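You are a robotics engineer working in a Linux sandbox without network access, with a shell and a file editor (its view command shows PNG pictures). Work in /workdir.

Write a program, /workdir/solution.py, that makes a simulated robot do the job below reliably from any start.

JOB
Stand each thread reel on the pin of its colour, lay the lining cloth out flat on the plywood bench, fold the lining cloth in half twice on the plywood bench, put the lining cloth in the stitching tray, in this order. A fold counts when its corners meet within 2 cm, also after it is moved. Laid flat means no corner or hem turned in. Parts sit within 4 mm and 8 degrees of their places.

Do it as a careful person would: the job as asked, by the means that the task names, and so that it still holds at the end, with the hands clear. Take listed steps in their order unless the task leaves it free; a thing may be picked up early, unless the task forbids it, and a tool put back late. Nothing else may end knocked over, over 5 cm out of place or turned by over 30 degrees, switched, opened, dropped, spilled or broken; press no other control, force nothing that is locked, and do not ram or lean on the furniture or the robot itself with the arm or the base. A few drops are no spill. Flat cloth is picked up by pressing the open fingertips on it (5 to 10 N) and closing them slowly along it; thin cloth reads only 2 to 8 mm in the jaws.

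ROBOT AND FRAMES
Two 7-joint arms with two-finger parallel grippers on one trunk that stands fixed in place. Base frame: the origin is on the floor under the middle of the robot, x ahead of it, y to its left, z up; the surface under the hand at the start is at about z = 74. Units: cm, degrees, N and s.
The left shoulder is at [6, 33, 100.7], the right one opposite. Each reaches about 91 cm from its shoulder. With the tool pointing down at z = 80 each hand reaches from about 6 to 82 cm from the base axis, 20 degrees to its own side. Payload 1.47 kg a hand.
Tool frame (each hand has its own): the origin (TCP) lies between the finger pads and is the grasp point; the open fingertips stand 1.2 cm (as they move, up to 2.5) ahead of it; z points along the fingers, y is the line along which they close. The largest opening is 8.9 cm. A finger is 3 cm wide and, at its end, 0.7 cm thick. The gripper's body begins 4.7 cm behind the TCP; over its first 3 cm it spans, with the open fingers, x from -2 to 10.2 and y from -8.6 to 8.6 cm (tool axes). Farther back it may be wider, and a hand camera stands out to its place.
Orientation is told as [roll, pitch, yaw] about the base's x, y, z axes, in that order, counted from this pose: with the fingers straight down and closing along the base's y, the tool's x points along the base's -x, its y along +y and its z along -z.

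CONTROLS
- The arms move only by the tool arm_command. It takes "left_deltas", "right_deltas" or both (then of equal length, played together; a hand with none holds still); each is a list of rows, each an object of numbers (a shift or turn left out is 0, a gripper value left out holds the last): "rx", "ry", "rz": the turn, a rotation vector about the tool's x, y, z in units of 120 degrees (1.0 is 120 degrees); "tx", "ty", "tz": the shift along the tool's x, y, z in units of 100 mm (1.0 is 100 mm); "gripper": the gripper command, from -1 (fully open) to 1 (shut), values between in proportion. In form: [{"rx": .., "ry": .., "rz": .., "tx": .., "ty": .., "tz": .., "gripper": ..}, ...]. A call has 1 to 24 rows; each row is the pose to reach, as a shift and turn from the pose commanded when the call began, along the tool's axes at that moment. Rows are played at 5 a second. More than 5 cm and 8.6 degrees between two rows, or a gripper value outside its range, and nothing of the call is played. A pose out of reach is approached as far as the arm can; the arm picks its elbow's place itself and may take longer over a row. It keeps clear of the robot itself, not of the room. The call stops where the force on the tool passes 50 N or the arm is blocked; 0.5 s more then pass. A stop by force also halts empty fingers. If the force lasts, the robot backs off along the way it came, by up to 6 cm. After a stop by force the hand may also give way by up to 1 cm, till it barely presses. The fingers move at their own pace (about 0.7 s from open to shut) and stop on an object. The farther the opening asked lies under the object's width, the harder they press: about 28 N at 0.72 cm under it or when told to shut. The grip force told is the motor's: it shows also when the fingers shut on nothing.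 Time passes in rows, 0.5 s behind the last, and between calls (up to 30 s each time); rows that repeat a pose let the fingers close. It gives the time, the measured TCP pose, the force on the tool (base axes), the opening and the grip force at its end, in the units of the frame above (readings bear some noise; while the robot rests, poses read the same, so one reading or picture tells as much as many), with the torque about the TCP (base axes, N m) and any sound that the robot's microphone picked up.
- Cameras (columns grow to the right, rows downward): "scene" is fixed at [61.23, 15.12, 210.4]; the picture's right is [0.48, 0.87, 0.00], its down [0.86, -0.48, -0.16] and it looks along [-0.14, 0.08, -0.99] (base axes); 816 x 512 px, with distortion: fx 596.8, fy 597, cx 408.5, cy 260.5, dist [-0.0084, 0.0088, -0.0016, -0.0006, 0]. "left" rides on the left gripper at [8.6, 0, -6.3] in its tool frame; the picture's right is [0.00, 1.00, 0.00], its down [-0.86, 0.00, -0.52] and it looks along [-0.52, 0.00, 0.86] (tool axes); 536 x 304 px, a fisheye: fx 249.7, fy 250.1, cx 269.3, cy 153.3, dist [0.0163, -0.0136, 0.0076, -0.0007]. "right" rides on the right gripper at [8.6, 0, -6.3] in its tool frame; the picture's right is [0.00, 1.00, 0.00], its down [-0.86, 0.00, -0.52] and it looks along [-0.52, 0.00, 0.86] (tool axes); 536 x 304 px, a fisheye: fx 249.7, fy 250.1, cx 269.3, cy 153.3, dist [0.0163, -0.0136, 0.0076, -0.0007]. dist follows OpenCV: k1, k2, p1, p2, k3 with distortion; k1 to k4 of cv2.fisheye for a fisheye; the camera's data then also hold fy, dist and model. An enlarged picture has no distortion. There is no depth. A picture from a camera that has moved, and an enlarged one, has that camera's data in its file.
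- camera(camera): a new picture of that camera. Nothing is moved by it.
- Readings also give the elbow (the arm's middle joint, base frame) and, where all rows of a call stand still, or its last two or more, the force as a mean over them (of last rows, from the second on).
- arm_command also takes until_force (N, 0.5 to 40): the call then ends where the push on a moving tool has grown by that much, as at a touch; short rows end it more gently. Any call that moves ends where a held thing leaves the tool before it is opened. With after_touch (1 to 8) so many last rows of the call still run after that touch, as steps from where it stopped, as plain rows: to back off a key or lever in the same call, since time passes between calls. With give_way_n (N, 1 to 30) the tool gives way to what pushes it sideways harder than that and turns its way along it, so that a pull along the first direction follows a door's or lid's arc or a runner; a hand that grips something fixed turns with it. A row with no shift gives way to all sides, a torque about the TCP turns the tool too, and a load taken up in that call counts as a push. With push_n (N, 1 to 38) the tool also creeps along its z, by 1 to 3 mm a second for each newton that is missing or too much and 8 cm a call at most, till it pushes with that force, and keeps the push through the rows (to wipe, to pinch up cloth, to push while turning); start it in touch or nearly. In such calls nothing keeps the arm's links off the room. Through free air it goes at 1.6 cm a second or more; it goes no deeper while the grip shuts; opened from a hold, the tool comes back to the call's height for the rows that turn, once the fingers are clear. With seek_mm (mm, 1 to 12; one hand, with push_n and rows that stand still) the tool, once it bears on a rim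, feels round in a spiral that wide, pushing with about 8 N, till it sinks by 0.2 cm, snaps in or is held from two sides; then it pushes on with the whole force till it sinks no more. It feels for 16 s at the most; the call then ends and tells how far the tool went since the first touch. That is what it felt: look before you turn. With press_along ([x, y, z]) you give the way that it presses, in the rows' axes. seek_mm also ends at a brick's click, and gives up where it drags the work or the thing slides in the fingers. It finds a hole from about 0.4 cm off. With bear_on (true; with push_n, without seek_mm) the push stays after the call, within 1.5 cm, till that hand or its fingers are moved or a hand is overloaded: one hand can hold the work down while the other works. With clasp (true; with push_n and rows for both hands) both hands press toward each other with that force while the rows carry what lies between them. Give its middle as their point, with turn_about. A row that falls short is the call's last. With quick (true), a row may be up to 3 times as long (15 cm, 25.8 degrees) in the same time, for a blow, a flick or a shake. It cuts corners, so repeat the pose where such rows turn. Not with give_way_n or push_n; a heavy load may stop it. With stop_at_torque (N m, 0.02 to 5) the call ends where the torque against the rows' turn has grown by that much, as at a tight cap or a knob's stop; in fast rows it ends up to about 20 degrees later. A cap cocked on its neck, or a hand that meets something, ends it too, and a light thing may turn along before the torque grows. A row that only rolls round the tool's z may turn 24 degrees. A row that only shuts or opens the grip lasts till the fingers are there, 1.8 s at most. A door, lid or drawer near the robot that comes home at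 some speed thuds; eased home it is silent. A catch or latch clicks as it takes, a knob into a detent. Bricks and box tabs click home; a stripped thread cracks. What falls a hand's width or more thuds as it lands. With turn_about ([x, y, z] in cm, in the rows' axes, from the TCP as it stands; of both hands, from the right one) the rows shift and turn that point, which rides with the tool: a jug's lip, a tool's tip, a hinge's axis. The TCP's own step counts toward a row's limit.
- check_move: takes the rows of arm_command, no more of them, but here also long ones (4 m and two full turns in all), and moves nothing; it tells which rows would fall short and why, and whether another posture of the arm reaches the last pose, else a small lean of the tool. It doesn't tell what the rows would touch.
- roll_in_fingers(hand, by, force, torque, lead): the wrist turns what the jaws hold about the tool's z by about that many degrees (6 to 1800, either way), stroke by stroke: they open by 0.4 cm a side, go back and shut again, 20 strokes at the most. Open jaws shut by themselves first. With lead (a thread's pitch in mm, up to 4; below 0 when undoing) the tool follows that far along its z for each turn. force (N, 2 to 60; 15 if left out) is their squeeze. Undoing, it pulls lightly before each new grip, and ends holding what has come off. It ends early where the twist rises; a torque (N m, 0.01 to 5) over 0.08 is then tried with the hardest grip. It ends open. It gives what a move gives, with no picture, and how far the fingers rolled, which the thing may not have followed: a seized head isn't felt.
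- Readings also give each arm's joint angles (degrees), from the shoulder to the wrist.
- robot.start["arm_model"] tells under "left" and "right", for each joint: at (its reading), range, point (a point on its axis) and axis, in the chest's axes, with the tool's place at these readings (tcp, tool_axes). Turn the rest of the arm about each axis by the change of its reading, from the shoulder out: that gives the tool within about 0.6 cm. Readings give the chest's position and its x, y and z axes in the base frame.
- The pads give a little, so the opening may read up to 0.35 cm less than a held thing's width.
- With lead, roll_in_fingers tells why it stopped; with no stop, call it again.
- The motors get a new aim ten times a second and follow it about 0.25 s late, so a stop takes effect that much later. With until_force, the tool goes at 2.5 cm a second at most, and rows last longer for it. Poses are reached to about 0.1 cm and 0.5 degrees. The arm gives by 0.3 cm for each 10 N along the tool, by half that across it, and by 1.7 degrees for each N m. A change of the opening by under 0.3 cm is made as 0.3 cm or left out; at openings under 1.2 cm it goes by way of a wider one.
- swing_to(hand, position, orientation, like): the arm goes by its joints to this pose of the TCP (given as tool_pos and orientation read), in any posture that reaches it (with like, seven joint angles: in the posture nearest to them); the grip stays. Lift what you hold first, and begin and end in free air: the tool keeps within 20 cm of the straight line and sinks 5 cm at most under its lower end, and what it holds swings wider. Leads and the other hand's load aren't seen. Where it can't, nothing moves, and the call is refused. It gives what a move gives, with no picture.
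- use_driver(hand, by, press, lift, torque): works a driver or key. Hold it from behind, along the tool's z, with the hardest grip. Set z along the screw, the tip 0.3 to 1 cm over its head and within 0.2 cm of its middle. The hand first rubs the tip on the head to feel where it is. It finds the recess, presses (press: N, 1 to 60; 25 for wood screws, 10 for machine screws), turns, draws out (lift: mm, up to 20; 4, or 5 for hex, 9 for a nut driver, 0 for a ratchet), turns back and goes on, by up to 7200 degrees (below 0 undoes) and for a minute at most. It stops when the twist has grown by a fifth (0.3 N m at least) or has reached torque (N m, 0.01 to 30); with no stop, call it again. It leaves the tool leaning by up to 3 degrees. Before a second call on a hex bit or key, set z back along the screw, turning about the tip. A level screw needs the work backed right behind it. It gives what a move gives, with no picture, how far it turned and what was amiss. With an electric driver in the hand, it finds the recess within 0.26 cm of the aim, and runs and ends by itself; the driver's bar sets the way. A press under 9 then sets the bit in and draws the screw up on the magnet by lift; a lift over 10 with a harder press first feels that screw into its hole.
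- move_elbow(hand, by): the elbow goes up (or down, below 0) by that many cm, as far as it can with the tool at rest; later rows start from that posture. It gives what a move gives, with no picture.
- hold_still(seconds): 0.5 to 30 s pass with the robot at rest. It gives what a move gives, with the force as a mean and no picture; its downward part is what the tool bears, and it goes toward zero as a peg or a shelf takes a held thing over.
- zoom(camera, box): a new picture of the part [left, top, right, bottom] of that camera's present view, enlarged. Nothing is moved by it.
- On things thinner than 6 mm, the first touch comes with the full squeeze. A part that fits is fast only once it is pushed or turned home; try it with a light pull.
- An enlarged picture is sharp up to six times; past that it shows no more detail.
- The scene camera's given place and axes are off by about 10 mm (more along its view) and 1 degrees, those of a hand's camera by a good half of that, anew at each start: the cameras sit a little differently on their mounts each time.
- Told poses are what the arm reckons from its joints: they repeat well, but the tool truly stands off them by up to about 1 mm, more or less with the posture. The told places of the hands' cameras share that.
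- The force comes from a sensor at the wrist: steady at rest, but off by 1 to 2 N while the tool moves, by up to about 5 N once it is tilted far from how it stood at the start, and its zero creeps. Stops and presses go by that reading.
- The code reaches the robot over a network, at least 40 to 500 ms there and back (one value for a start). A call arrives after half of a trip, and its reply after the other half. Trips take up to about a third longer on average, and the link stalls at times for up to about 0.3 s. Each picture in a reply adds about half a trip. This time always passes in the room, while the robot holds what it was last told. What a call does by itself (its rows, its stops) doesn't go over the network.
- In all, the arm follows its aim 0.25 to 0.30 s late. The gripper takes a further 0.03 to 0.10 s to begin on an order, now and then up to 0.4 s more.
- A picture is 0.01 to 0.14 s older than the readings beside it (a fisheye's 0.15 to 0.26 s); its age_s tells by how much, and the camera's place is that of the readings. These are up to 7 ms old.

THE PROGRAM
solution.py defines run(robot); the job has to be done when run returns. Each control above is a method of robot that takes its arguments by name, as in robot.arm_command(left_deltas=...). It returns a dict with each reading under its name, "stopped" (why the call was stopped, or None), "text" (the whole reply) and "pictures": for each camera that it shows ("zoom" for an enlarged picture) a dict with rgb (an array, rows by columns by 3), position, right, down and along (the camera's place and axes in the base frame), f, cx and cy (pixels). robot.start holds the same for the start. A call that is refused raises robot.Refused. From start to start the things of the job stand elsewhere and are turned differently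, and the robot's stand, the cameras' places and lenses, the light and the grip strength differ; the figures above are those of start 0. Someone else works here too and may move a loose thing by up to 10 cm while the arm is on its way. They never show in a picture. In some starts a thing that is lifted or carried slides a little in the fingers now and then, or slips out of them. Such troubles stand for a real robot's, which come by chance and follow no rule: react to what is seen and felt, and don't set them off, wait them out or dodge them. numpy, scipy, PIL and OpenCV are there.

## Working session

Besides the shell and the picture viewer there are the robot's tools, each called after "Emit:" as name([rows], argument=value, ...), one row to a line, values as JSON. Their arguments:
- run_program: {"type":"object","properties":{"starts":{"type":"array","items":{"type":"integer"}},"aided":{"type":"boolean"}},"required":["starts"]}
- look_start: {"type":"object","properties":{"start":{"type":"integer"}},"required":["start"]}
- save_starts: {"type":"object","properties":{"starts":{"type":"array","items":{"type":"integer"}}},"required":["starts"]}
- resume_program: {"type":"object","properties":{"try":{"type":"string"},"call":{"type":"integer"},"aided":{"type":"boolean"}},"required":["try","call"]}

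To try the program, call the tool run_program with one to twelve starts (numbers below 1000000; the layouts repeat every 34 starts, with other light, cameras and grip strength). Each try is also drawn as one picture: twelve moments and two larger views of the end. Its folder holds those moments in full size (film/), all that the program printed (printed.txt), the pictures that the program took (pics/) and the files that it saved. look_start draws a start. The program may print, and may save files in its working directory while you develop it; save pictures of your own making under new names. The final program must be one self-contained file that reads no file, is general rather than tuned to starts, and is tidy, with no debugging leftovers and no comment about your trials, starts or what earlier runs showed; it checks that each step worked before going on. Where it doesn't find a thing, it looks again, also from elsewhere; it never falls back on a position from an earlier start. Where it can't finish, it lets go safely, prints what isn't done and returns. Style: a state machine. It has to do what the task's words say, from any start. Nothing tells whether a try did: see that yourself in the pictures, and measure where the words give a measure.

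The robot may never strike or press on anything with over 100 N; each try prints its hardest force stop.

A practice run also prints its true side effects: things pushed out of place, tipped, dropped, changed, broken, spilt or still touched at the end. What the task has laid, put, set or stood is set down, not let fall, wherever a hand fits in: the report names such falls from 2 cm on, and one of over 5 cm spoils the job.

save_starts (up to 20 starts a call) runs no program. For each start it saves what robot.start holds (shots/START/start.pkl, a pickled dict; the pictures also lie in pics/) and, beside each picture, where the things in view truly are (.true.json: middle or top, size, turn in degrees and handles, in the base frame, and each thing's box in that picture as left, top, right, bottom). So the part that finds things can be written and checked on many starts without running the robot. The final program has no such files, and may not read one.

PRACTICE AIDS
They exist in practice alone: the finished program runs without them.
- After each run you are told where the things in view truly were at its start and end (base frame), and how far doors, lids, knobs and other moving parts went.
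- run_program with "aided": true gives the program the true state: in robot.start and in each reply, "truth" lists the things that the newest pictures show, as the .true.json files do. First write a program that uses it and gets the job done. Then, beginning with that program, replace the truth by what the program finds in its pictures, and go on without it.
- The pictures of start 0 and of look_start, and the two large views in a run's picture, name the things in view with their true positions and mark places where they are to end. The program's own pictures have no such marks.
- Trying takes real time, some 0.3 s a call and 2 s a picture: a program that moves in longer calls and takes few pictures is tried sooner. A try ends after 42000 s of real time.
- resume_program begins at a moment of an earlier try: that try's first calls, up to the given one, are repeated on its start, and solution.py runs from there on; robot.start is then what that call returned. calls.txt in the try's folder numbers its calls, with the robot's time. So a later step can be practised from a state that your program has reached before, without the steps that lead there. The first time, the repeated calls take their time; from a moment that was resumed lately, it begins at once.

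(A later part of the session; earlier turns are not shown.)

```bash
cd /workdir; cat src/h_cloth.py | head -520
```

```text
# ---------------------------------------------------------------- states: the cloth

PINCH_OPENING, CORNER_INSET, FINGER_THICKNESS = 5.5, 2.0, 0.7
CORNER_SWEEP, END_SWEEP = 4.0, 4.4  # how much cloth a finger sweeps up from a hem
SCOOP_DEPTH, SCOOP_INSET, SCOOP_BRINK = 2.2, 2.4, 0.8
OVERHANG = (1.1, 1.65, 2.4)  # the least, best and most for the scoop, as it looks from above
SKIM = 0.65  # a height just over that of four layers
ARM_GIVE = 0.04  # cm for each newton
TOUCH = 15.0  # N, ends a move that meets something unforeseen
FOUR_LAYERS = (0.295, 0.8)  # the opening of fingers that hold four layers by their faces
CLOTH_AREA = CLOTH_SIDES[0] * CLOTH_SIDES[1]
CORNER_PATS = ((3.6, 3.6), (1.3, 4.2), (4.2, 1.3), (2.4, 2.4), (1.3, 1.3))  # from its two hems
END_PATS = list(itertools.product((0.0, 2.7, 5.4, 8.0), (4.0, 2.7, 1.4)))  # along the end and inward
# Ways to carry the folded cloth: flip, tilt and outward lean. Its layers shift least if it is well tilted and not flipped.
TILTED, UPRIGHT = ((0, 45, 0), (0, 30, 0), (0, 30, 20)), ((0, 15, 0), (0, 15, 20), (0, 15, 40))
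FLIPPED = (180, 30, 0), (180, 30, 20), (180, 15, 20), (180, 15, 40)
CARRIES = (30.0, TILTED), (30.0, UPRIGHT), (23.0, TILTED + UPRIGHT), (30.0, FLIPPED), (23.0, FLIPPED)  # ranked, each with the scoop's cant
GRIP_PATS = list(itertools.product((4.4, 1.8), (5.2, 3.9, 2.6, 1.3)))


@dataclass(frozen=True)
class Pinch:
    """Both fingers pressed on the cloth, to meet at a spot. They move evenly, or one is the anchor
    on the spot, higher by a step, while the other sweeps toward it."""
    spot: np.ndarray
    sweep: np.ndarray
    opening: float
    force: float = 10.0
    anchored: bool = False
    step: float = 0.0
    most_tilt: float = 42.0

    def pose(self, turn, opening, z):
        cant = math.degrees(math.asin(self.step / (max(opening, 2.0) + 2 * FINGER_THICKNESS)))
        return turn.leaning(cant * self.sweep).touching(at(self.spot - self.anchored * opening / 2 * self.sweep, z), opening)

    def levelled(self, moment):
        """The same with the step that puts most of the force on the sweeping finger, given the moment of that force."""
        return replace(self, step=self.step + np.clip(0.003 * (moment @ self.sweep + 26.0), -0.03, 0.2)) if self.step else self

    def closing(self, turn, z):
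        """The poses and openings by which the fingers shut at a height and ease off."""
        openings = (self.opening, *np.linspace(self.opening, 0.5, round(3.0 + 1.4 * self.opening)))
        steps = [(opening, z) for opening in openings] + [(0.0, BENCH_Z + 0.2)] * 4
        return [(self.pose(turn, *step), step[0]) for step in steps]


@dataclass(frozen=True)
class Scoop(Pinch):
    """The pinch for a side that overhangs the bench. The anchor holds it down at the bench's edge
    till the other finger has come up from below; then both rise, and take all its layers by their
    faces. aside: from the side's middle. span: the size behind it."""
    cant: float = 0.0
    overhang: float = 0.0
    aside: np.ndarray = None
    span: float = 0.0

    @property
    def hang(self):
        """How far down the cloth reaches when it hangs from here."""
        return np.hypot(self.span - SCOOP_DEPTH + 1.0, 2 * length(self.aside) + SCOOP_INSET)

    def hanging(self, arm, turn, point, swing, flip, tilt, stops):
        """Poses along the diagonal of the cloth as it would lie, held at a point, swung round and perhaps flipped.
        At each stop (run, height, share) the tool is tilted and turned, so that it hangs by this diagonal."""
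        aside, inward = Frame(np.zeros(2), swing).place([self.aside, self.sweep * way(flip)[0]])
        diagonal = unit((self.span / 2 - 2.5) * inward - aside)
        turns = [turn.leaning(share * tilt * unit(aside)).turned(share * tilt * np.sign(across(inward) @ diagonal), turn.pos) for *_, share in stops]
        return [arm.reaching(at(point + run * diagonal, BENCH_Z + z), turn.heading, turn.lean) for (run, z, _), turn in zip(stops, turns)]

    def pose(self, turn, opening, z):
        pose = turn.leaning(self.cant * self.sweep)
        x, y, ahead = pose.axes.T
        anchor = at(self.spot, BENCH_Z + CLOTH_THICKNESS + 1.5 * abs(x[2])) + (z - BENCH_Z) * ahead / ahead[2]
        return pose.to(anchor - opening / 2 * y * np.sign(y[:2] @ self.sweep) - tip_ahead(opening) * ahead)

    def risen(self, turn, opening, share=1.0):
        return self.pose(turn, opening, BENCH_Z).shifted(share * at(0.7 * self.sweep, 1.0))

    def closing(self, turn, z):
        touch = min(0.85 * self.overhang, self.opening - 0.3)
        return ([(self.pose(turn, opening, z), opening) for opening in (self.opening, *np.linspace(self.opening, touch, 4))]
                + [(self.risen(turn, *step), step[0]) for step in np.linspace((touch, 0.0), (1.0, 1.0), 6)[1:]]
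                + [(self.risen(turn, opening), opening) for opening in (0.5, 0.0, 0.0, 0.0, 0.0)])


@dataclass(frozen=True)
class Packet:
    """The twice folded cloth: its corners, and the way from its loose ends to its second fold."""
    corners: np.ndarray
    toward_fold: np.ndarray

    def moved_to(self, corners):
        """The same as seen elsewhere: where it droops over the bench's edge, it is as long as before."""
        (was, was_far), (near, far) = (np.roll(figure, -np.argmin(side_middles(figure)[:, 0]), 0)[[[0, 1], [3, 2]]] for figure in (self.corners, corners))
        near = far + unit(near - far) * np.maximum(length(near - far), length(was - was_far) - 0.2)[:, None]
        return replace(self, corners=np.vstack([near, far[::-1]]))

    @property
    def near_side(self):
        """The middle of the side that faces the robot, the way inward from it, and the sizes along and across it."""
        middles = side_middles(self.corners)
        k = int(np.argmin(middles[:, 0]))
        return *side_of(self.corners, k), length(middles[k - 1] - middles[k - 3]), length(middles[k - 2] - middles[k])


def side_of(corners, k):
    """The middle of a side of a figure, and the way inward from it."""
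    return side_middles(corners)[k], across(unit(corners[(k + 1) % 4] - corners[k]))


def side_middles(corners):
    return (corners + np.roll(corners, -1, 0)) / 2


def rectangle(low, high):
    return np.array([low, (high[0], low[1]), high, (low[0], high[1])], float)


def filling(low, high):
    """Points all over a rectangle."""
    return np.stack(np.meshgrid(*np.linspace(low, high, 15).T), -1).reshape(-1, 2)


def trail(hang, first, last):
    """Runs and heights by which a hanging cloth is begun to be laid down: it is dragged when its
    hem first touches, so that this trails, and again at last."""
    touch = hang + first + last
    return [(touch + 1.5, hang + 1.5), (touch - 1.5, hang - 1.5), (touch - 1.5 - first, hang - 3.5)]


def drape(hang, edge):
    """The same for a cloth that is let down beyond the bench's edge and drawn up over it."""
    return [(edge + 2.5, hang + 2.0), (edge + 2.5, hang - 5.5), (edge - 0.45 * hang, 0.58 * hang)]


def distinct(frames, costs, count):
    """The numbers of the cheapest frames that differ from each other."""
    best = []
    for k in np.argsort(costs)[:600]:
        if len(best) < count and all(length(frames[k].centre - frames[b].centre) + abs(frames[k].yaw - frames[b].yaw) / 4 > 3.2 for b in best):
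            best.append(k)
    return best


def legs(routes, first, last=None):
    """The key poses of routes, as legs for all their hands."""
    return [{route.hand: route.keys[k] for route in routes} for k in range(len(routes[0].keys))[first:last]]


def endings(turn, goal, ahead, ways):
    """Yields the costs and poses of ways to set a held hem down at a goal. At best the tool leans,
    and its rear finger then strokes the hem down, which might else fall backward."""
    for lean, stroke in ways:
        last = turn.leaning(-lean * ahead)
        opened = last.touching(goal + at(0.02 * lean * ahead, 0.0), 3.0)
        away = opened.shifted(at(stroke * ahead, 0.2))
        yield 120.0 - 2 * lean - 10 * stroke, [last.touching(goal + at(-2.3 * ahead, 2.8)), last.touching(goal), opened, away, away.raised(5.0)]


def sliding(shift):
    """The way on from a pinch for open fingers that slide along the bench."""
    def onward(hand, pinch, turn):
        end = pinch.pose(turn, pinch.opening, BENCH_Z).shifted(shift)
        yield 0.0, [end, end.at_height(TRAVEL_Z)]

    return onward


def patting(pats):
    """The same for fingers that touch down at several spots."""
    def onward(hand, _, turn):
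        poses = [pat.pose(turn, 0.0, BENCH_Z) for pat in pats]
        yield 0.0, [*poses, poses[-1].at_height(TRAVEL_Z)]

    return onward


def first_of(plans):
    return next(filter(None, plans), [])


def cheapest(plans):
    return min(filter(None, plans), key=total_price, default=[])


class ClothStates:
    """The states that lay the cloth out, fold it and put it in the tray."""

    def begin_cloth(self):
        self.place.heap = []
        self.fallback = self.recover_cloth
        return self.look_at_cloth

    def look_at_cloth(self):
        """Tells from the cloth's outline how far the job has come, and so what is next."""
        self.cloth = self.place.cloth_outline()
        if self.overhangs():
            return self.draw_back
        stored = self.folds == 2 and self.place.in_tray(self.cloth.rim)
        if self.folds == 2 and (stored or not self.packet) and self.cloth.turned_back() and self.tries["strokes"] < 3:
            return self.stroke_corner
        if self.touch_up and self.misfit(self.folds) < 2.0 + self.folds:
            state, self.touch_up = self.touch_up, None
            return state
        folds = min(range(self.folds + 1), key=self.misfit)
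        if not self.is_neat(folds, stored):
            return self.lift_cloth
        self.folds, self.cloth_steps, self.lifted_area = folds, folds + 1 + stored, 0.0
        return (self.fold_once, self.fold_again, self.push_to_edge, None)[folds + stored]

    def is_neat(self, folds, stored):
        """Whether the cloth lies as it should, folded so often. On its way to the tray it may droop."""
        cloth, misfit = self.cloth, self.misfit(folds)
        if folds == 0:
            return misfit < 1.05 and self.place.bare(cloth.rim).min() > -1.0 - self.tries["stuck"]
        if folds == 1:
            return misfit < 1.7 and not cloth.turned_back(cloth.corners[np.argsort(cloth.corners @ self.trailed)[:2]])
        return misfit < 4.0 if self.packet and not stored else misfit < 2.0 and not cloth.turned_back()

    def overhangs(self):
        """Whether the cloth lies spread, with a hem at the bench's front edge."""
        at_edge = (self.cloth.rim[:, 0] < self.place.corner[0] + 1.5).sum() * self.cloth.STEP
        self.tries["draws"] = self.tries["draws"] + 1 if at_edge > 8.0 and self.cloth.area > 0.7 * CLOTH_AREA else 0
        return 0 < self.tries["draws"] < 3

    def misfit(self, folds):
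        """How far the outline is from that of a cloth that lies flat or is neatly folded so often."""
        shapes = [np.tile(np.divide(CLOTH_SIDES, parts), 2) for parts in itertools.product((1, 2), (1, 2)) if np.prod(parts) == 2 ** folds]
        off = min(np.abs(np.roll(self.cloth.sides, k) - shape).max() for shape in shapes for k in (0, 1))
        return max(off, self.cloth.unevenness)

    # Taking hold of it and letting go.

    def cloth_routes(self, options, opening=PINCH_OPENING, **how):
        if not all(options.values()):
            return []
        if len(options) == 1:
            how["other"] = self.place.parking(OTHER[next(iter(options))]).postures
        return self.body.routes_together(options, opening, self.place.blocks(), **how)

    def pinch_options(self, hand, pinches, outboard, onward):
        """The ways to take one of some pinches and go on, best with the camera outboard; onward
        yields costs and further poses for the hand, a pinch and a turn of the tool."""
        grips = []
        tilts = [tilt for tilt in (0, 7, -7, 16, -16, 28, -28, 42, -42) if abs(tilt) <= pinches[0].most_tilt]
        for (rank, pinch), side, tilt in itertools.product(enumerate(pinches), (90, -90), tilts):
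            heading = bearing(pinch.sweep) + side
            turn = self.body.arm[hand].unwound(Pose.tilted(at(pinch.spot, BENCH_Z), heading, tilt))
            grip = pinch.pose(turn, pinch.opening, BENCH_Z)
            grips.append((abs(tilt) + 40 * rank + 10 * (way(heading) @ outboard < 0), [grip.at_height(TRAVEL_Z), grip], (pinch, turn)))
        clear = [route.keys for route in self.body.routes(hand, grips, pinches[0].opening, self.place.blocks()) if route.room > 0]
        grips = sorted((grip for grip in grips if any(grip[1] is keys for keys in clear)), key=lambda grip: grip[0])
        return [(cost + more, keys + poses, note) for cost, keys, note in grips[:9] for more, poses in onward(hand, *note)]

    def either_hand(self, pinch, onward, opening=None):
        """The best route for one hand to take a pinch and go on, perhaps with another opening."""
        return cheapest(self.cloth_routes({hand: self.pinch_options(hand, [pinch], way(0.0), onward)}, opening or pinch.opening) for hand in HANDS)

    def press(self, grips, openings, ground=BENCH_Z):
        """Puts the fingers down on the cloth. grips: for each hand a pinch and the turn of the
        tool. Returns the poses last aimed at, and the height to which each hand has to go for its force."""
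        body = self.body

        def poses(heights):
            return {hand: pinch.pose(turn, openings[hand], heights[hand]) for hand, (pinch, turn) in grips.items()}

        if any(body.pose(hand).tips[2] > ground + 3.0 for hand in grips):
            body.move({**poses(dict.fromkeys(grips, ground + 1.8)), "open": openings}, until_force=TOUCH)
        free, heights = {hand: body.force(hand)[2] for hand in grips}, dict.fromkeys(grips, ground - 0.1)
        body.move(poses(heights), speed=4.0)
        for again in (True, False):
            aims, pushes = poses(heights), {hand: body.force(hand)[2] - free[hand] for hand in grips}
            heights = {hand: heights[hand] - ARM_GIVE * max(pinch.force - pushes[hand], -10.0) for hand, (pinch, _) in grips.items()}
            if not again or all(pushes[hand] > pinch.force / 2 for hand, (pinch, _) in grips.items()):
                return aims, heights
            body.check(body.play({hand: [(pose, None)] for hand, pose in poses(heights).items()}, aims))

    def pinch(self, grips):
        """Presses the open fingers on the cloth, shuts them along the bench and eases off."""
        aims, heights = self.press(grips, {hand: pinch.opening for hand, (pinch, _) in grips.items()})
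        self.holding = {**self.holding, **grips}
        reply = self.body.play({hand: pinch.levelled(self.body.moment(hand)).closing(turn, heights[hand]) for hand, (pinch, turn) in grips.items()}, aims)
        if reply["stopped"]:
            self.body.move({hand: self.body.pose(hand).raised(0.4) for hand in grips}, {"open": dict.fromkeys(grips, 0.0), "wait": 0.8})
< truncated lines 288-295 >
... route in routes}:
            self.place.park(hand)
        for route in sorted(routes, key=lambda route: -route.keys[0].pos[0]):
            self.place.go(route)
        self.body.move({**{route.hand: route.keys[1].raised(7.0) for route in routes},
                        "open": {route.hand: route.note[0].opening for route in routes}})

    def take(self, routes):
        """Pinches the cloth at the beginning of routes. Returns whether all hands hold it."""
        self.approach(routes)
        self.pinch({route.hand: route.note for route in routes})
        return len(self.holding) == len(routes)

    def spread(self, grips):
        """Presses the shut fingers down and opens them along the bench, which draws flat what they held."""
        aims, heights = self.press(grips, dict.fromkeys(grips, 0.0))
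        tracks = {}
        for hand, (pinch, turn) in grips.items():
            z = heights[hand]
            steps = [(opening, z) for opening in (0.0, *np.linspace(1.3, pinch.opening, 9))]
            steps += [(pinch.opening, height) for height in (z, z + 1.0, *np.linspace(z + 4.0, TRAVEL_Z - 2.0, 4))]
            tracks[hand] = [(pinch.pose(turn, opening, height), opening) for opening, height in steps]
        self.holding = {}
        self.body.check(self.body.play(tracks, aims))

    def release(self, opening, down, opened, *onward):
        """Opens the fingers slowly on their way from one pose to the next, and takes them onward."""
        self.holding = {}
        self.body.check(self.body.play({hand: [(down[hand].blend(pose, t), opening * t) for t in (*np.linspace(0.3, 1.0, 5), 1.0, 1.0)]
                                        for hand, pose in opened.items()}))
        self.body.move(*onward[:-1], {**onward[-1], "speed": 16.0}, speed=6.0)

    def slide(self, routes):
        self.approach(routes)
        aims, heights = self.press({route.hand: route.note for route in routes}, {route.hand: route.note[0].opening for route in routes})
        count = 2 + max(steps_needed(*route.keys[1:3], 1.2, 7.0) for route in routes)
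        tracks = {route.hand: [(pose.raised(heights[route.hand] - BENCH_Z), None) for pose in between([route.keys[k] for k in (1, 1, 2, 2)], (1, count, 2))]
                  for route in routes}
        self.body.check(self.body.play(tracks, aims))
        if self.body.attempt(*legs(routes, -1))["stopped"]:
            self.body.move(*legs(routes, -1))

    def trailing(self, hand, goal, back, turn, runs, lean, opening):
        """The poses to lower a hanging cloth by runs and heights to a goal, so that it trails out behind, and to leave it."""
        *high, low, down = [at(goal + run * back, BENCH_Z + height) for run, height in runs]
        poses = [self.body.arm[hand].reaching(point, turn.heading, turn.lean) for point in high]
        turn = turn.leaning(lean * back)
        opened = turn.touching(down - at((opening / 2 - 0.75) * back, 0.0), opening)
        return poses + [turn.touching(low), turn.touching(down), opened, opened.raised(5.0), opened.at_height(TRAVEL_Z)]

    def trail_down(self, steps, speed):
        """Goes through the legs by which a hanging cloth is trailed out, till the fingers are down."""
        *hung, touch, drag, low, down = steps
        self.body.move(*hung, {"wait": 1.0}, speed=1.4 * speed)
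        self.body.move(touch, drag, low, speed=speed)
        self.body.move(down, until_force=TOUCH)
        return unit(sum(low[hand].tips - down[hand].tips for hand in down)[:2])

    # Laying it out.

    def places_to_lay(self, width, aheads=(3.0, 5.5, 8.0, 11.0, 14.0), yaws=range(-20, 21, 4)):
        """Frames for the cloth's near edge, some way ahead of the bench's, between tray and board; the best first."""
        place = self.place
        shape = filling((0.0, -width / 2), (CLOTH_SIDES[int(width < np.mean(CLOTH_SIDES))], width / 2))
        frames = [Frame(place.corner + [ahead, aside], yaw) for ahead in aheads for aside in np.arange(45.0, 95.0) for yaw in yaws]
        points = np.array([frame.place(shape) for frame in frames])
        free = place.bare(np.maximum(points, place.corner + [7.0 * (min(aheads) < 3.0), 0.0])).min(1)
        costs = (5 * np.maximum(3.0 - free, 0) - 0.3 * np.minimum(free, 7.0) + 0.3 * np.abs(points[..., 0].min(1) - 29.0)
                 + np.array([abs(frame.yaw) / 5 + abs(frame.centre[1]) / 10 for frame in frames]))
        return [frames[k] for k in distinct(frames, costs, 12)]

    def lift_routes(self, tips, top_layer, hang, backward):
        """Routes on which hands sweep up tips of the cloth, or pinch only their top layer, and hold it
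        up between them over a place. Unless it may be backward, the hem that they hold ends facing the robot."""
        points = {hand: tip.point for hand, tip in tips.items()}
        middle = self.cloth.rim.mean(0)
        chords = {hand: points.get(OTHER[hand], middle) - points[hand] for hand in tips}
        width = np.clip(length(chords["left"]) - 5.0, 17.0, 30.0) if len(tips) == 2 else 0.0
        options = {}
        for hand, tip in tips.items():
            toward = 1 if (tip.ways[0] - tip.ways[1]) @ chords[hand] > 0 else -1
            along = tip.ways[toward < 0]
            swing = wrap(-90 * SIDE[hand] - bearing(chords[hand])) + wrap(bearing(chords[hand]) - bearing(along))
            end = hang + [0.0, SIDE[hand] * width / 2]
            turned = width / 2 * unit(unit(-chords[hand]) + [0.0, SIDE[hand]])
            midway = (np.mean(list(points.values()), 0) + hang) / 2 + turned

            def onward(hand, pinch, turn, swing=swing * (width > 0), midway=midway, end=end):
                arm = self.body.arm[hand]
                for lean in (0.0, 25.0):
                    yield lean / 5, [turn.touching(at(pinch.spot, BENCH_Z + 9.0)),
                                     arm.reaching(at(midway, 102.0), turn.heading + swing / 2, lean * way(arm.outward(midway))),
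                                     arm.reaching(at(end, 122.0), turn.heading + swing, lean * way(arm.outward(end)))]

            inward = toward * across(along)
            if width and way(bearing(inward) + swing)[0] < 0 and not backward:
                return []
            sweeps = [(tip.point + (CORNER_INSET + skew / 40) * along + CORNER_SWEEP * inward, way(skew) @ [inward, along]) for skew in (0.0, 40.0)]
            pinches = [Pinch(spot + 0.5 * along, sweep, 5.0) if top_layer else Pinch(spot, sweep, CORNER_SWEEP + 1.5, anchored=True) for spot, sweep in sweeps]
            options[hand] = self.pinch_options(hand, pinches, -np.add(*tip.ways), onward)
        return self.cloth_routes(options)

    def lift_choices(self, spread, stuck, top_layer):
        """Yields lists of ways to take the cloth, the best first: by two tips, or else by one. A cloth
        that is spread, or has not opened further, is best taken by another side than last time."""
        cloth, laid_away = self.cloth, self.trailed[0] < 0
        if spread:
            same = cloth.area < 0.9 * CLOTH_AREA and not stuck and not laid_away
            liking = (0.6 + stuck) * np.array([same, 1.0, 2.0 * (laid_away or stuck == 2)])
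        else:
            liking = {1: (0.0, 0.5, 3.0), 2: (0.0, 3.0, 0.5)}.get(stuck, (0.0, 0.0, 0.0))

        def worth(pair):
            side = (pair[0].point + pair[1].point) / 2 - cloth.rim.mean(0)
            return cloth.worth(*pair) * (1.0 + (length(side) > 4.0) * liking[np.digitize(unit(side) @ self.trailed, (-0.7, 0.7))])

        tips = [tip for tip in cloth.tips if tip.point[0] > self.place.corner[0] + (-1.0 if top_layer else 2.0)] or cloth.tips
        pairs = sorted(((a, b) for a, b in itertools.combinations(tips, 2) if length(a.point - b.point) > 17), key=worth, reverse=True)
        for pair in pairs[:8] if spread or stuck < 4 else []:
            yield [dict(zip(HANDS, pair)), dict(zip(HANDS, pair[::-1]))]
        for tip in sorted(tips, key=lambda tip: -tip.quality):
            yield [{hand: tip} for hand in HANDS]

    def lift_cloth(self):
        """Takes the cloth by what look like the ends of an edge, holds it up and stretches it. If it
        may lie double, every other try takes only the top layer; a spoilt fold is opened from its hems."""
        body, area = self.body, self.cloth.area
        self.tries["stuck"] = 1 if self.folds else 0 if area > 1.04 * self.lifted_area else self.tries["stuck"] + 1
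        if self.folds and not self.place.in_tray(self.cloth.rim.mean(0)):
            self.trailed = -self.trailed
        self.folds, self.cloth_steps, self.lifted_area, self.packet = 0, 0, area, None
        self.tries["pinches"] = self.tries["strokes"] = self.tries["pushes"] = self.tries["scoops"] = 0
        spread, stuck = area > 0.8 * CLOTH_AREA, self.tries["stuck"] % 5
        top_layer = stuck % 2 and not spread
        hang = self.places_to_lay(CLOTH_SIDES[0])[0].place([24.0, 0.0])
        routes = first_of(cheapest(self.lift_routes(tips, top_layer, hang, backward) for tips in ways)
                          for ways in self.lift_choices(spread, stuck, top_layer) for backward in (False, True))
        if not routes:
            raise Setback("no hand can take the lining cloth")
        if not self.take(routes):
            missed = {route.hand: route.note for route in routes if route.hand not in self.holding}
            body.move({hand: body.pose(hand).raised(4.0) for hand in missed})
            self.pinch({hand: (replace(pinch, spot=pinch.spot + 2.0 * unit(self.cloth.rim.mean(0) - pinch.spot)), turn)
                        for hand, (pinch, turn) in missed.items()})
        if len(self.holding) < (len(routes) if area > 0.33 * CLOTH_AREA else 1):
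            raise Setback("the lining cloth is not in the fingers")
        body.move(*legs(routes, 2))
        for route in routes:
            body.raise_elbow(route.hand)
        if len(self.holding) == 2:
            spare = (np.hypot(*CLOTH_SIDES) - 6.0 - length(routes[0].keys[-1].tips - routes[1].keys[-1].tips)) / 2
            body.attempt({route.hand: route.keys[-1].shifted([0.0, SIDE[route.hand] * spare]) for route in routes}, until_force=2.5)
        return self.lay_cloth

    def lay_options(self, frame, width, away, drags):
        """For each holding hand, the ways to trail the cloth out in a frame, away from the robot or
        toward it. Without drags it is draped over the bench's edge."""
        hem = width + 2 * CORNER_INSET
        span = CLOTH_SIDES[int(hem < np.mean(CLOTH_SIDES))]
        back, hang = frame.axes[0] * (-1 if away else 1), span - 2.3 + 4.0 * (hem < 32.0)
        options = {}
        for hand in self.holding:
            arm, here = self.body.arm[hand], self.body.pose(hand)
            goal = frame.place([span - 3.0 if away else 3.0, SIDE[hand] * width / 2])
            options[hand] = []
            runs = trail(hang, *drags) if drags else drape(hang, (self.place.corner[0] - goal[0]) / back[0])
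            runs += [(4.0, 4.0), (0.0, 2.5)]
            for lean, aside in itertools.product((0, 14, -14, 28, -28, 42, -42, 56), (0, 20, -20)):
                turn = Pose(here.pos, here.heading + frame.yaw, tuple(lean * way(arm.outward(goal)) + aside * frame.axes[1]))
                options[hand].append((abs(lean) + abs(aside), [here, here, *self.trailing(hand, goal, back, turn, runs, 0.0, 6.0)]))
        return options

    def lay_cloth(self):
        """Lowers the hanging cloth while drawing it along, so that the side that was up stays up. One
        of two hems hangs free over the bench's front edge, where it falls open. If no way is known,
        the arms follow the plainest as well as they can."""
        body = self.body
        self.note_holds()
        if not self.holding:
            return self.recover_cloth
        for hand in set(HANDS) - set(self.holding):
            self.place.park(hand)
        held = length(body.pose("left").tips - body.pose("right").tips) - 0.8 if len(self.holding) == 2 else 0.0
        hem = np.clip(held + 2 * CORNER_INSET, *CLOTH_SIDES)
        backward = sum(way(bearing(pinch.sweep) + body.pose(hand).heading - turn.heading)[0] for hand, (pinch, turn) in self.holding.items()) < 0
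        frames = self.places_to_lay(hem)
        widths = sorted({min(held, side + 1.0 - 2 * CORNER_INSET) for side in CLOTH_SIDES}, reverse=True)
        ways = [(frame, widths[0], backward, None if backward else (6.0, 3.0)) for ahead in ((4.0, 6.0) if backward else (-2.0, -1.0, 0.0))
                if held > 29.0 and (backward or self.lifted_area > 0.6 * CLOTH_AREA) for frame in self.places_to_lay(hem, [ahead], (-4, 0, 4))[:2]]
        ways += [(frame, width, away, drags) for width in widths for away in (backward, not backward) for frame in frames[:6]
                 for drags in ((6.0, 3.0), (4.0, 0.0))]
        routes = first_of(self.cloth_routes(self.lay_options(*how), onward=True) for how in ways)
        if not routes:
            plainest = self.lay_options(frames[0], widths[-1], False, (4.0, 0.0))
            routes = [Route(hand, options[0][1], None, 0.0, 0.0) for hand, options in plainest.items()]
        self.trailed = self.trail_down(legs(routes, 2, -3), 16.0)
        self.holding, self.touch_up = {}, self.pat_corners
        body.move({"open": {route.hand: 6.0 for route in routes}, "wait": 0.6})
        body.move(*legs(routes, -3))
        return self.look_at_cloth

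    def draw_back(self):
        """Presses on the far corners and slides the cloth back onto the bench: a hem that has hung free trails out flat."""
        corners, sides = self.cloth.corners, self.cloth.sides
        k = int(np.argmax(side_middles(corners)[:, 0]))
        along = unit(corners[k - 3] - corners[k])
        outward = -across(along)
        span = CLOTH_SIDES[int(sides[k] < np.mean(CLOTH_SIDES))]
        slide = (self.place.corner[0] + 4.0 - (corners[[k, k - 3]] - span * outward)[:, 0].min()) * unit(outward + way(0.0))

        spots = [corner + 4.5 * inward - 3.0 * outward for corner, inward in zip(corners[[k - 3, k]], (-along, along))]
        options = {hand: self.pinch_options(hand, [Pinch(spot, sweep, 0.0, 7.0) for sweep in (along, outward)], outward, sliding(slide))
                   for hand, spot in zip(HANDS, spots)}
        routes = self.cloth_routes(options) or cheapest(
            self.either_hand(Pinch(np.mean(spots, 0) - inset * outward, along, 8.0), sliding(slide)) for inset in (0.0, 5.0))
        if not routes:
            return self.lift_cloth
        self.slide(routes)
        return self.look_at_cloth

    def pat(self, spots, sweep, ground=BENCH_Z):
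        """A pinch leaves creases that make a hem stand up; light pats with shut fingers take them out."""
        pats = [Pinch(spot, sweep, 0.0, 7.0, most_tilt=28.0) for spot in spots]
        for route in self.either_hand(pats[0], patting(pats)):
            hand, turn = route.hand, route.note[1]
            self.approach([route])
```

```bash
cd /workdir; sed -n 284,297p src/h_cloth.py; echo ......; sed -n 520,840p src/h_cloth.py
```

```text
        self.holding = {**self.holding, **grips}
        reply = self.body.play({hand: pinch.levelled(self.body.moment(hand)).closing(turn, heights[hand]) for hand, (pinch, turn) in grips.items()}, aims)
        if reply["stopped"]:
            self.body.move({hand: self.body.pose(hand).raised(0.4) for hand in grips}, {"open": dict.fromkeys(grips, 0.0), "wait": 0.8})
        self.note_holds()

    def note_holds(self):
        self.holding = {hand: grip for hand, grip in self.holding.items() if self.body.opening(hand) > 0.05}

    def approach(self, routes):
        """Goes to the beginning of routes and on down toward the cloth."""
        for hand in set(HANDS) - {route.hand for route in routes}:
            self.place.park(hand)
        for route in sorted(routes, key=lambda route: -route.keys[0].pos[0]):
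......
            self.approach([route])
            aims, heights = self.press({hand: route.note}, {hand: 0.0}, ground)
            high, low, near = ground + 0.1 * 2 ** self.folds + np.array([1.9, 0.5, 0.0])
            track = [(pat.pose(turn, 0.0, z), None) for pat in pats for z in (high, low, near, heights[hand], heights[hand], low, high)]
            self.body.check(self.body.play({hand: track[4:]}, aims))
            self.body.move(*legs([route], -1))

    def pat_corners(self):
        corners = self.cloth.corners
        for k in np.argsort(corners[:, 1]):
            ways = unit(corners[[k - 1, k - 3]] - corners[k])
            self.pat(corners[k] + np.dot(CORNER_PATS, ways), unit(ways.sum(0)))
        return self.look_at_cloth

    def pat_ends(self):
        """The same for the loose ends of the folded cloth, from their middle to the corners."""
        corners = self.cloth.corners
        end, inward = side_of(corners, int(np.argmin(side_middles(corners) @ self.toward_fold)))
        self.pat(end + np.dot(END_PATS, [across(inward) * np.sign(across(inward) @ self.trailed), inward]), inward)
        return self.look_at_cloth

    def pat_in_tray(self):
        """The same for the corners by which it was carried."""
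        corners = self.cloth.corners
        k = int(np.argmin(length(corners - self.routes[1].keys[-5].tips[:2])))
        ways = sorted(unit(corners[[k - 1, k - 3]] - corners[k]), key=lambda along: along @ self.trailed)
        self.pat(corners[k] + np.dot(GRIP_PATS, ways), ways[1], TRAY_FLOOR_Z)
        return self.look_at_cloth

    def stroke_corner(self):
        """Shut fingers skim over a corner that has fallen back, square to its fold, and roll it out."""
        self.tries["strokes"] += 1
        edges = self.cloth.inner_edges()
        corner = max(self.cloth.corners, key=lambda corner: np.maximum(12.0 - length(edges - corner), 0.0).sum())
        fold = edges[np.argsort(length(edges - corner))[:200]].mean(0)
        outward, ground = unit(corner - fold), self.place.ground(fold)
        run = min(2 * length(corner - fold) + 2.0, 14.0)
        for route in self.either_hand(Pinch(corner - run * outward, outward, 0.0, most_tilt=16.0), sliding((run + 1.0) * outward)):
            self.approach([route])
            self.body.move(*({route.hand: key.raised(ground - BENCH_Z + SKIM)} for key in route.keys[1:3]), speed=6.0)
            self.body.move(*legs([route], -1))
        return self.look_at_cloth

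    # Folding it.

    def middle_line(self, heading):
        """The ends of the cloth's middle line that runs some way, and half the size that it has when folded there."""
        middles, sides = side_middles(self.cloth.corners), self.cloth.sides
        k = int(np.argmin(middles @ heading))
        return middles[[k, k - 2]], np.array([length(middles[k] - middles[k - 2]) / 2, (sides[k] + sides[k - 2]) / 8])

    def places_for_fold(self, half, landing, yaws, cost):
        """The best frames for the folded cloth. A frame's x runs along the fold and its y toward the
        hems, behind which there has to be room for their landing. The way to the front edge has to be
        free, and there has to be room for fingers at the ends."""
        place = self.place
        frames = [Frame(place.corner + [ahead, aside], yaw) for ahead in np.arange(11.3, 36.0, 1.0)
                  for aside in np.arange(45.0, 100.0) for yaw in yaws]
        shape = filling(-half - [0.0, 3.0], half + [0.0, landing])
        points = np.array([frame.place(shape) for frame in frames])
        lane = [np.minimum(points[:, ::4], place.corner + [ahead, BENCH_WIDTH]) for ahead in (4.0, 10.0, 16.0)]
        free = place.bare(np.hstack([points, *lane])).min(1)
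        frames = list(itertools.compress(frames, free > -2.0))
        ends = [place.bare(frame.place(rectangle((-half[0], -3.5), (half[0], 1.5))), 1.2).min() for frame in frames]
        costs = 8 * np.maximum(2.2 - free[free > -2.0], 0) + 8 * np.maximum(np.subtract(3.2, ends), 0) + [cost(frame) for frame in frames]
        return [frames[k] for k in distinct(frames, costs, 12)]

    def hang_routes(self, pinches, frame, half, draped):
        """Routes for both hands to take two pinches, hang the cloth up by them and lay it down in a frame."""
        middle, back, plans = np.mean([pinch.spot for pinch in pinches], 0), frame.axes[1], []
        bite = pinches[0].opening / 2
        hang, goal = 2 * half[1] - bite + 0.5, frame.centre - (half[1] - bite) * back
        for pair in (pinches, pinches[::-1]):
            lie = bearing(pair[0].spot - pair[1].spot)
            swing = wrap(frame.yaw % 180 - lie) if draped else wrap(2 * (frame.yaw - lie)) / 2
            if abs(swing) > 130.0:
                continue
            options = {}
            for hand, pinch in zip(HANDS, pair):
                end = Frame(goal, swing).place(pinch.spot - middle)
                runs = drape(hang, (self.place.corner[0] - end[0]) / back[0]) if draped else trail(hang, 4.0, 5.0)
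                runs += [(8.0, 3.4), (0.0, 0.5)]
                midway = Frame((middle + goal + 12.0 * back) / 2, swing / 2).place(pinch.spot - middle)

                def onward(hand, pinch, turn, end=end, runs=runs, midway=midway, swing=swing):
                    up = [self.body.arm[hand].reaching(at(point, BENCH_Z + hang + 2.0), tool.heading, tool.lean)
                          for point, tool in ((pinch.spot, turn), (midway, turn.turned(swing / 2, turn.pos)))[:1 + (abs(swing) > 45.0)]]
                    for lean in (20.0, 10.0):
                        yield 20.0 - lean, up + self.trailing(hand, end, back, turn.turned(swing, turn.pos), runs, lean, 3.5)

                options[hand] = self.pinch_options(hand, [pinch], pinch.spot - middle, onward)
            plans.append(self.cloth_routes(options))
        return cheapest(plans)

    def fold_once(self):
        """Hung up by the ends of its middle line, the cloth falls into halves. This fold runs across
        the bench; if possible the hems are drawn up over its front edge."""
        ends, half = self.middle_line(way(90.0))
        line = unit(ends[1] - ends[0])
        pinches = [Pinch(end + side * CORNER_INSET * line + 0.25 * across(line), across(line), 5.0) for end, side in zip(ends, (1, -1))]

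        def cost(frame):
            return 2 * frame.centre[0] + abs(frame.centre[1]) / 2 + abs(wrap(2 * frame.yaw - 180.0)) / 4

        routes = first_of(self.hang_routes(pinches, frame, half, draped)
                          for draped, landing, yaws in ((True, -0.5, range(74, 107, 8)), (False, 9.0, (-90, 90)))
                          for frame in self.places_for_fold(half, landing, yaws, cost))
        self.tries["pinches"] += 1
        if not routes or self.tries["pinches"] > 3:
            return self.lift_cloth
        if not self.take(routes) or max(map(self.body.opening, HANDS)) > 0.8:
            self.spread({route.hand: route.note for route in routes})
            return self.look_at_cloth
        self.folds, self.tries["pinches"], self.ridge = 1, 0, min(map(self.body.opening, HANDS))
        self.trailed = self.trail_down(legs(routes, 2, -3), 10.0)
        self.release(3.5, *legs(routes, -4))
        return self.look_at_cloth

    def over_routes(self, corners, k):
        """Routes for a hand to sweep up both layers at the middle of a strip's end and lay them on its other end,
        hem on hem, and rather a little too far: the push to the edge evens that out."""
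        (end, inward), (other_end, back) = side_of(corners, k), side_of(corners, k - 2)
        surplus = length(other_end - corners[k - 2]) - length(end - corners[k])
        spot, goal = end + END_SWEEP * inward, other_end + (END_SWEEP - 0.5) * back - surplus * self.trailed
        ahead = unit(goal - spot)

        def onward(hand, pinch, turn):
            up = [turn.touching(at(pinch.spot + run * ahead, BENCH_Z + z)) for run, z in ((0.5, 2.5), (8.0, 10.0))]
            turn = turn.turned(wrap(bearing(-back) - bearing(inward)), turn.pos)
            for cost, last in endings(turn, at(goal, BENCH_Z + 0.7), ahead, ((30, 6), (15, 6), (30, 3), (15, 3), (0, 3), (0, 0))):
                yield cost, [*up, turn.touching(at(goal - 12.0 * ahead, BENCH_Z + 10.0)), *last, last[-1].at_height(TRAVEL_Z)]

        return first_of(self.either_hand(Pinch(spot, inward, END_SWEEP + gap, 20.0, True, 0.17, 16.0), onward, 3.0) for gap in (1.5, 0.7))

    def outlook(self, routes):
        """The price of routes for the second fold, together with that of the way on to the tray."""
        corners, sweep = self.cloth.corners, routes[0].note[0].sweep
        behind = np.maximum((corners.mean(0) - corners) @ sweep, 0.0)
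        way_on = self.way_to_tray(Packet(corners + behind[:, None] * sweep, -sweep), CARRIES[:3])
        return total_price(routes) + (3 * way_on[0] if way_on else 400.0)

    def fold_again(self):
        """One end of the strip is laid on the other. If only the top layer comes up, the other end is
        tried. A thin ridge lies nearer to the hems, and has to go farther."""
        corners, sides = self.cloth.corners, self.cloth.sides
        short = int(np.argmin(sides[:2] + sides[2:]))
        plans = sorted(filter(None, (self.over_routes(corners, k) for k in (short, short + 2))), key=self.outlook)
        if not plans or self.tries["pinches"] > 3:
            return self.lift_cloth
        route, = routes = plans[self.tries["pinches"] % len(plans)]
        pinch, turn = route.note
        self.tries["pinches"] += 1
        self.touch_up, self.toward_fold = self.pat_ends, pinch.sweep
        if not self.take(routes) or self.body.opening(route.hand) < min(self.ridge + 0.06, 0.33):
            self.spread({route.hand: (replace(pinch, spot=pinch.spot - 1.2 * pinch.sweep), turn)})
            return self.look_at_cloth
        self.folds, self.tries["pinches"], self.toward_fold = 2, 0, -pinch.sweep
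        farther = np.interp(self.body.opening(route.hand), (0.3, 0.39), (1.2, 0.0)) * pinch.sweep
        routes = [replace(route, keys=[key.shifted(farther) for key in route.keys])]
        up, *over, down = legs(routes, 2, -4)
        self.body.move({**up, "speed": 6.0}, *over, speed=12.0)
        self.body.move(down, until_force=TOUCH)
        self.release(3.0, *legs(routes, -5))
        return self.look_at_cloth

    # Putting it away.

    def push_routes(self, packet, shift):
        """Routes for a hand to push the folded cloth by one end of its first fold, about in line with
        its middle, with the fingers apart if there is room."""
        corners, toward_fold = packet.corners, packet.toward_fold
        k = int(np.argmin(side_middles(corners) @ toward_fold * np.sign(shift @ toward_fold)))
        side, inward = side_of(corners, k)
        slant, half, wide = shift / (shift @ inward), length(side - corners[k]), 0.5 + min(self.cloth.unevenness, 1.2)
        in_line = (side - corners.mean(0)) @ inward * slant @ across(inward)

        def routes(opening, sweep, front, gap, aside):
            room = half - 2.0 - 0.4 * opening
            spot = side + np.clip(aside, -room, room) * across(inward) - gap * slant - front * inward
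            return self.either_hand(Pinch(spot, sweep, opening, 4.0, most_tilt=16.0), sliding(shift + gap * slant))

        return routes(8.0, across(inward), 1.5, wide, in_line) or first_of(
            routes(0.0, inward, FINGER_THICKNESS, gap, aside) for aside in (0.4 * in_line, 0.0, in_line) for gap in (wide, 0.1))

    def scoop_for(self, packet, cant=0.0):
        """The scoop for the folded cloth's near side, at the loose corners, which it keeps together."""
        middle, inward, width, span = packet.near_side
        edge, aside = self.place.corner[0], -(width / 2 - SCOOP_INSET) * np.sign(across(inward) @ packet.toward_fold) * across(inward)
        overhang = (edge - (middle + aside)[0] - 1.5 * abs(inward[1])) / inward[0]
        opening = (min(overhang + 0.7, edge - STAND_FRONT - 1.9) + SCOOP_BRINK) * way(cant)[0]
        return Scoop(middle + aside + (overhang + SCOOP_BRINK) * inward, inward, opening, 5.0, most_tilt=28.0,
                     cant=cant, overhang=overhang, aside=aside, span=span)

    def push_plans(self, packet):
        """The cost, the first and the whole shift of ways to push the folded cloth till a little of it
        overhangs the bench's front edge, the easiest first. It arches up unless it is pushed nearly
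        along its first fold, so it goes aslant, best by its loose ends, or zigzag."""
        place, scoop = self.place, self.scoop_for(packet)
        inward, aside, short = scoop.sweep, -unit(scoop.aside), OVERHANG[1] - scoop.overhang
        rim = np.linspace(packet.corners, np.roll(packet.corners, 1, 0), 10).reshape(-1, 2)
        plans = {0: (0.0, np.zeros(2), np.zeros(2))} if OVERHANG[0] < scoop.overhang < OVERHANG[2] else {}
        for there, back in list(itertools.product(range(0, 33, 2), range(0, 29, 2)))[1:]:
            ahead = short + (there - back) * aside[0] / inward[0]
            slant = ahead / (there + back)
            first, whole = (there or -back) * aside - (there or back) * slant * inward, (there - back) * aside - ahead * inward
            cost = 150 * max(abs(slant) - 0.25, 0.0) + 0.2 * (there + back) + 30 * (back > 0)
            if abs(slant) < 0.6 and cost < plans.get(there - back, [np.inf])[0]:
                lane = rim[:, None] + [first / 2, first, (first + whole) / 2, whole]
                if place.bare(np.maximum(lane, place.corner + [1.0, 0.0])).min() > min(place.bare(rim).min(), 0.0) - 0.5:
                    plans[there - back] = cost, first, whole
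        return sorted(plans.values(), key=lambda plan: plan[0])

    def way_to_tray(self, packet, carries):
        """The cost of the easiest way, the routes for its first push, if any, and those from the edge to the tray."""
        known, plans = {}, self.push_plans(packet)
        ways = sorted(((12.0 * rank + plan[0], *plan[1:], *carry) for rank, carry in enumerate(carries) for plan in plans), key=lambda way: way[0])
        for cost, first, whole, cant, carry in ways:
            key = tuple(first)
            if first.any() and key not in known:
                known[key] = self.push_routes(packet, first + (0.3 if first @ packet.toward_fold > 0 else 1.0) * unit(first))
            if known.get(key, True):
                routes = self.routes_to_tray(self.scoop_for(replace(packet, corners=packet.corners + whole), cant), carry, known)
                if routes:
                    return cost, known.get(key), routes
        return None

    def push_to_edge(self):
        """Pushes the folded cloth toward a place at the edge from which a hand can take it to the tray."""
        self.tries["pushes"] += 1
        self.packet = self.packet or Packet(self.cloth.corners, self.toward_fold)
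        way_on = self.tries["pushes"] < 12 and self.way_to_tray(self.packet.moved_to(self.cloth.corners), CARRIES)
        if not way_on:
            return self.lift_cloth
        _, pushes, self.routes = way_on
        if not pushes:
            return self.put_in_tray
        self.slide(pushes)
        return self.look_at_cloth

    def tray_route(self, lift, flip, tilt, lean):
        """The route on which a hand that has lifted the folded cloth draws it in over the tray's rim."""
        tray, arm, (scoop, turn), options = self.place.tray, self.body.arm[lift.hand], lift.note, []
        hang = scoop.hang
        stops = (hang + 7.0, hang + 7.0, 1.0), (hang + 7.0, hang + 2.0, 1.0), (hang - 1.0, hang - 2.0, 1.0), (hang / 2 - 1.0, hang / 2 + 0.5, 0.8)
        for quarter, shift in itertools.product(range(4), (0.0, 1.0, -1.0)):
            back = way(tray.yaw + 90 * quarter)
            room = TRAY_BAY_HALF[1 - quarter % 2] - length(scoop.aside) - SCOOP_INSET - 1.5
            side = tray.place(TRAY_BAY) + (TRAY_BAY_HALF[quarter % 2] - 2.2 - scoop.span + SCOOP_DEPTH) * back + shift * room * across(back)
            swing = bearing(back) - bearing(scoop.sweep) + flip
            end, outward = Frame(side, swing).place(scoop.aside), way(arm.outward(side))
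            last = turn.turned(swing, turn.pos).leaning(lean * outward)
            down = scoop.hanging(arm, last, end, swing, flip, tilt, stops)
            winding = arm.unwound(down[0]).heading - down[0].heading
            for cost, poses in endings(last, at(end, TRAY_FLOOR_Z + 1.0), -back, ((15, 3), (0, 3), (0, 0))):
                keys = [*down, *poses, poses[-1].shifted(-16.0 * outward).at_height(TRAVEL_Z)]
                options.append((cost / 2 + 10 * abs(shift), [key.turned(winding, key.pos) for key in keys]))
        return next(iter(self.cloth_routes({lift.hand: options}, 3.0)), None)

    def routes_to_tray(self, scoop, carries, known):
        """Routes for a hand to scoop the folded cloth up and to lay it in the tray; known keeps the latter."""
        def onward(hand, _, turn):
            shut = scoop.risen(turn, 0.0)
            for tilt in (30.0, 0.0):
                stops = (0.0, 3.0, 0.0), (1.0, 5.0, 0.3), (9.0, scoop.hang - 7.0, 1.0), (12.0, scoop.hang + 7.0, 1.0)
                yield 15.0 - tilt / 2, [shut, *scoop.hanging(self.body.arm[hand], turn, shut.tips[:2], 0.0, 0.0, tilt, stops)]

        lifts = [route for hand in HANDS for route in self.body.routes(hand, self.pinch_options(hand, [scoop], way(0.0), onward), scoop.opening,
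                                                                       self.place.blocks(), self.place.parking(OTHER[hand]).postures)]
        for carry, lift in itertools.product(carries, sorted((lift for lift in lifts if lift.room > 0), key=lambda lift: lift.price)):
            turn = lift.note[1]
            key = carry, lift.hand, round(wrap(turn.heading - bearing(scoop.sweep))), round(way(turn.heading) @ turn.lean)
            if key not in known:
                known[key] = self.tray_route(lift, *carry)
            if known[key]:
                return lift, known[key]
        return None

    def put_in_tray(self):
        """The opening tells whether the fingers have all four layers; if not, they leave them where they were."""
        body, (lift, lay) = self.body, self.routes
        hand, (scoop, turn) = lift.hand, lift.note
        least, most = FOUR_LAYERS[0] - 0.02 * self.tries["scoops"], FOUR_LAYERS[1]
        self.tries["scoops"] += 1
        if self.take([lift]):
            for leg in legs([lift], 3, 5):
                if least < body.opening(hand) < most:
                    body.move(leg, speed=8.0)
            if least < body.opening(hand) < most:
                body.move(*legs([lift], 5), speed=12.0)
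                body.travel(lay, self.place.overall(BENCH_Z + scoop.hang))
                self.trail_down(legs([lay], 1, -4), 9.0)
                self.trailed, self.touch_up = unit((lay.keys[-6].tips - lay.keys[-5].tips)[:2]), self.pat_in_tray
                self.release(3.0, *legs([lay], -5))
                return self.look_at_cloth
            body.move(*legs([lift], 2, 3), speed=6.0)
        opened = scoop.risen(turn, 5.0)
        self.release(5.0, {hand: body.pose(hand)}, {hand: opened}, {hand: opened.at_height(TRAVEL_Z)})
        return self.look_at_cloth

    def recover_cloth(self):
        """After a setback: a hanging cloth is laid down, a low one let go; then hands up and another look."""
        body = self.body
        self.note_holds()
        self.tries["hanging"] += 1
        if any(body.pose(hand).pos[2] > TRAVEL_Z for hand in self.holding) and self.tries["hanging"] % 3:
            return self.lay_cloth
        if self.holding:
            body.attempt({hand: body.pose(hand).at_height(BENCH_Z + 4.0) for hand in self.holding}, until_force=8)
        body.move({"open": dict.fromkeys(HANDS, PINCH_OPENING), "wait": 0.6})
        self.holding = {}
        for hand in HANDS:
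            body.withdraw(hand, TRAVEL_Z, self.place.blocks())
        return self.look_at_cloth
```

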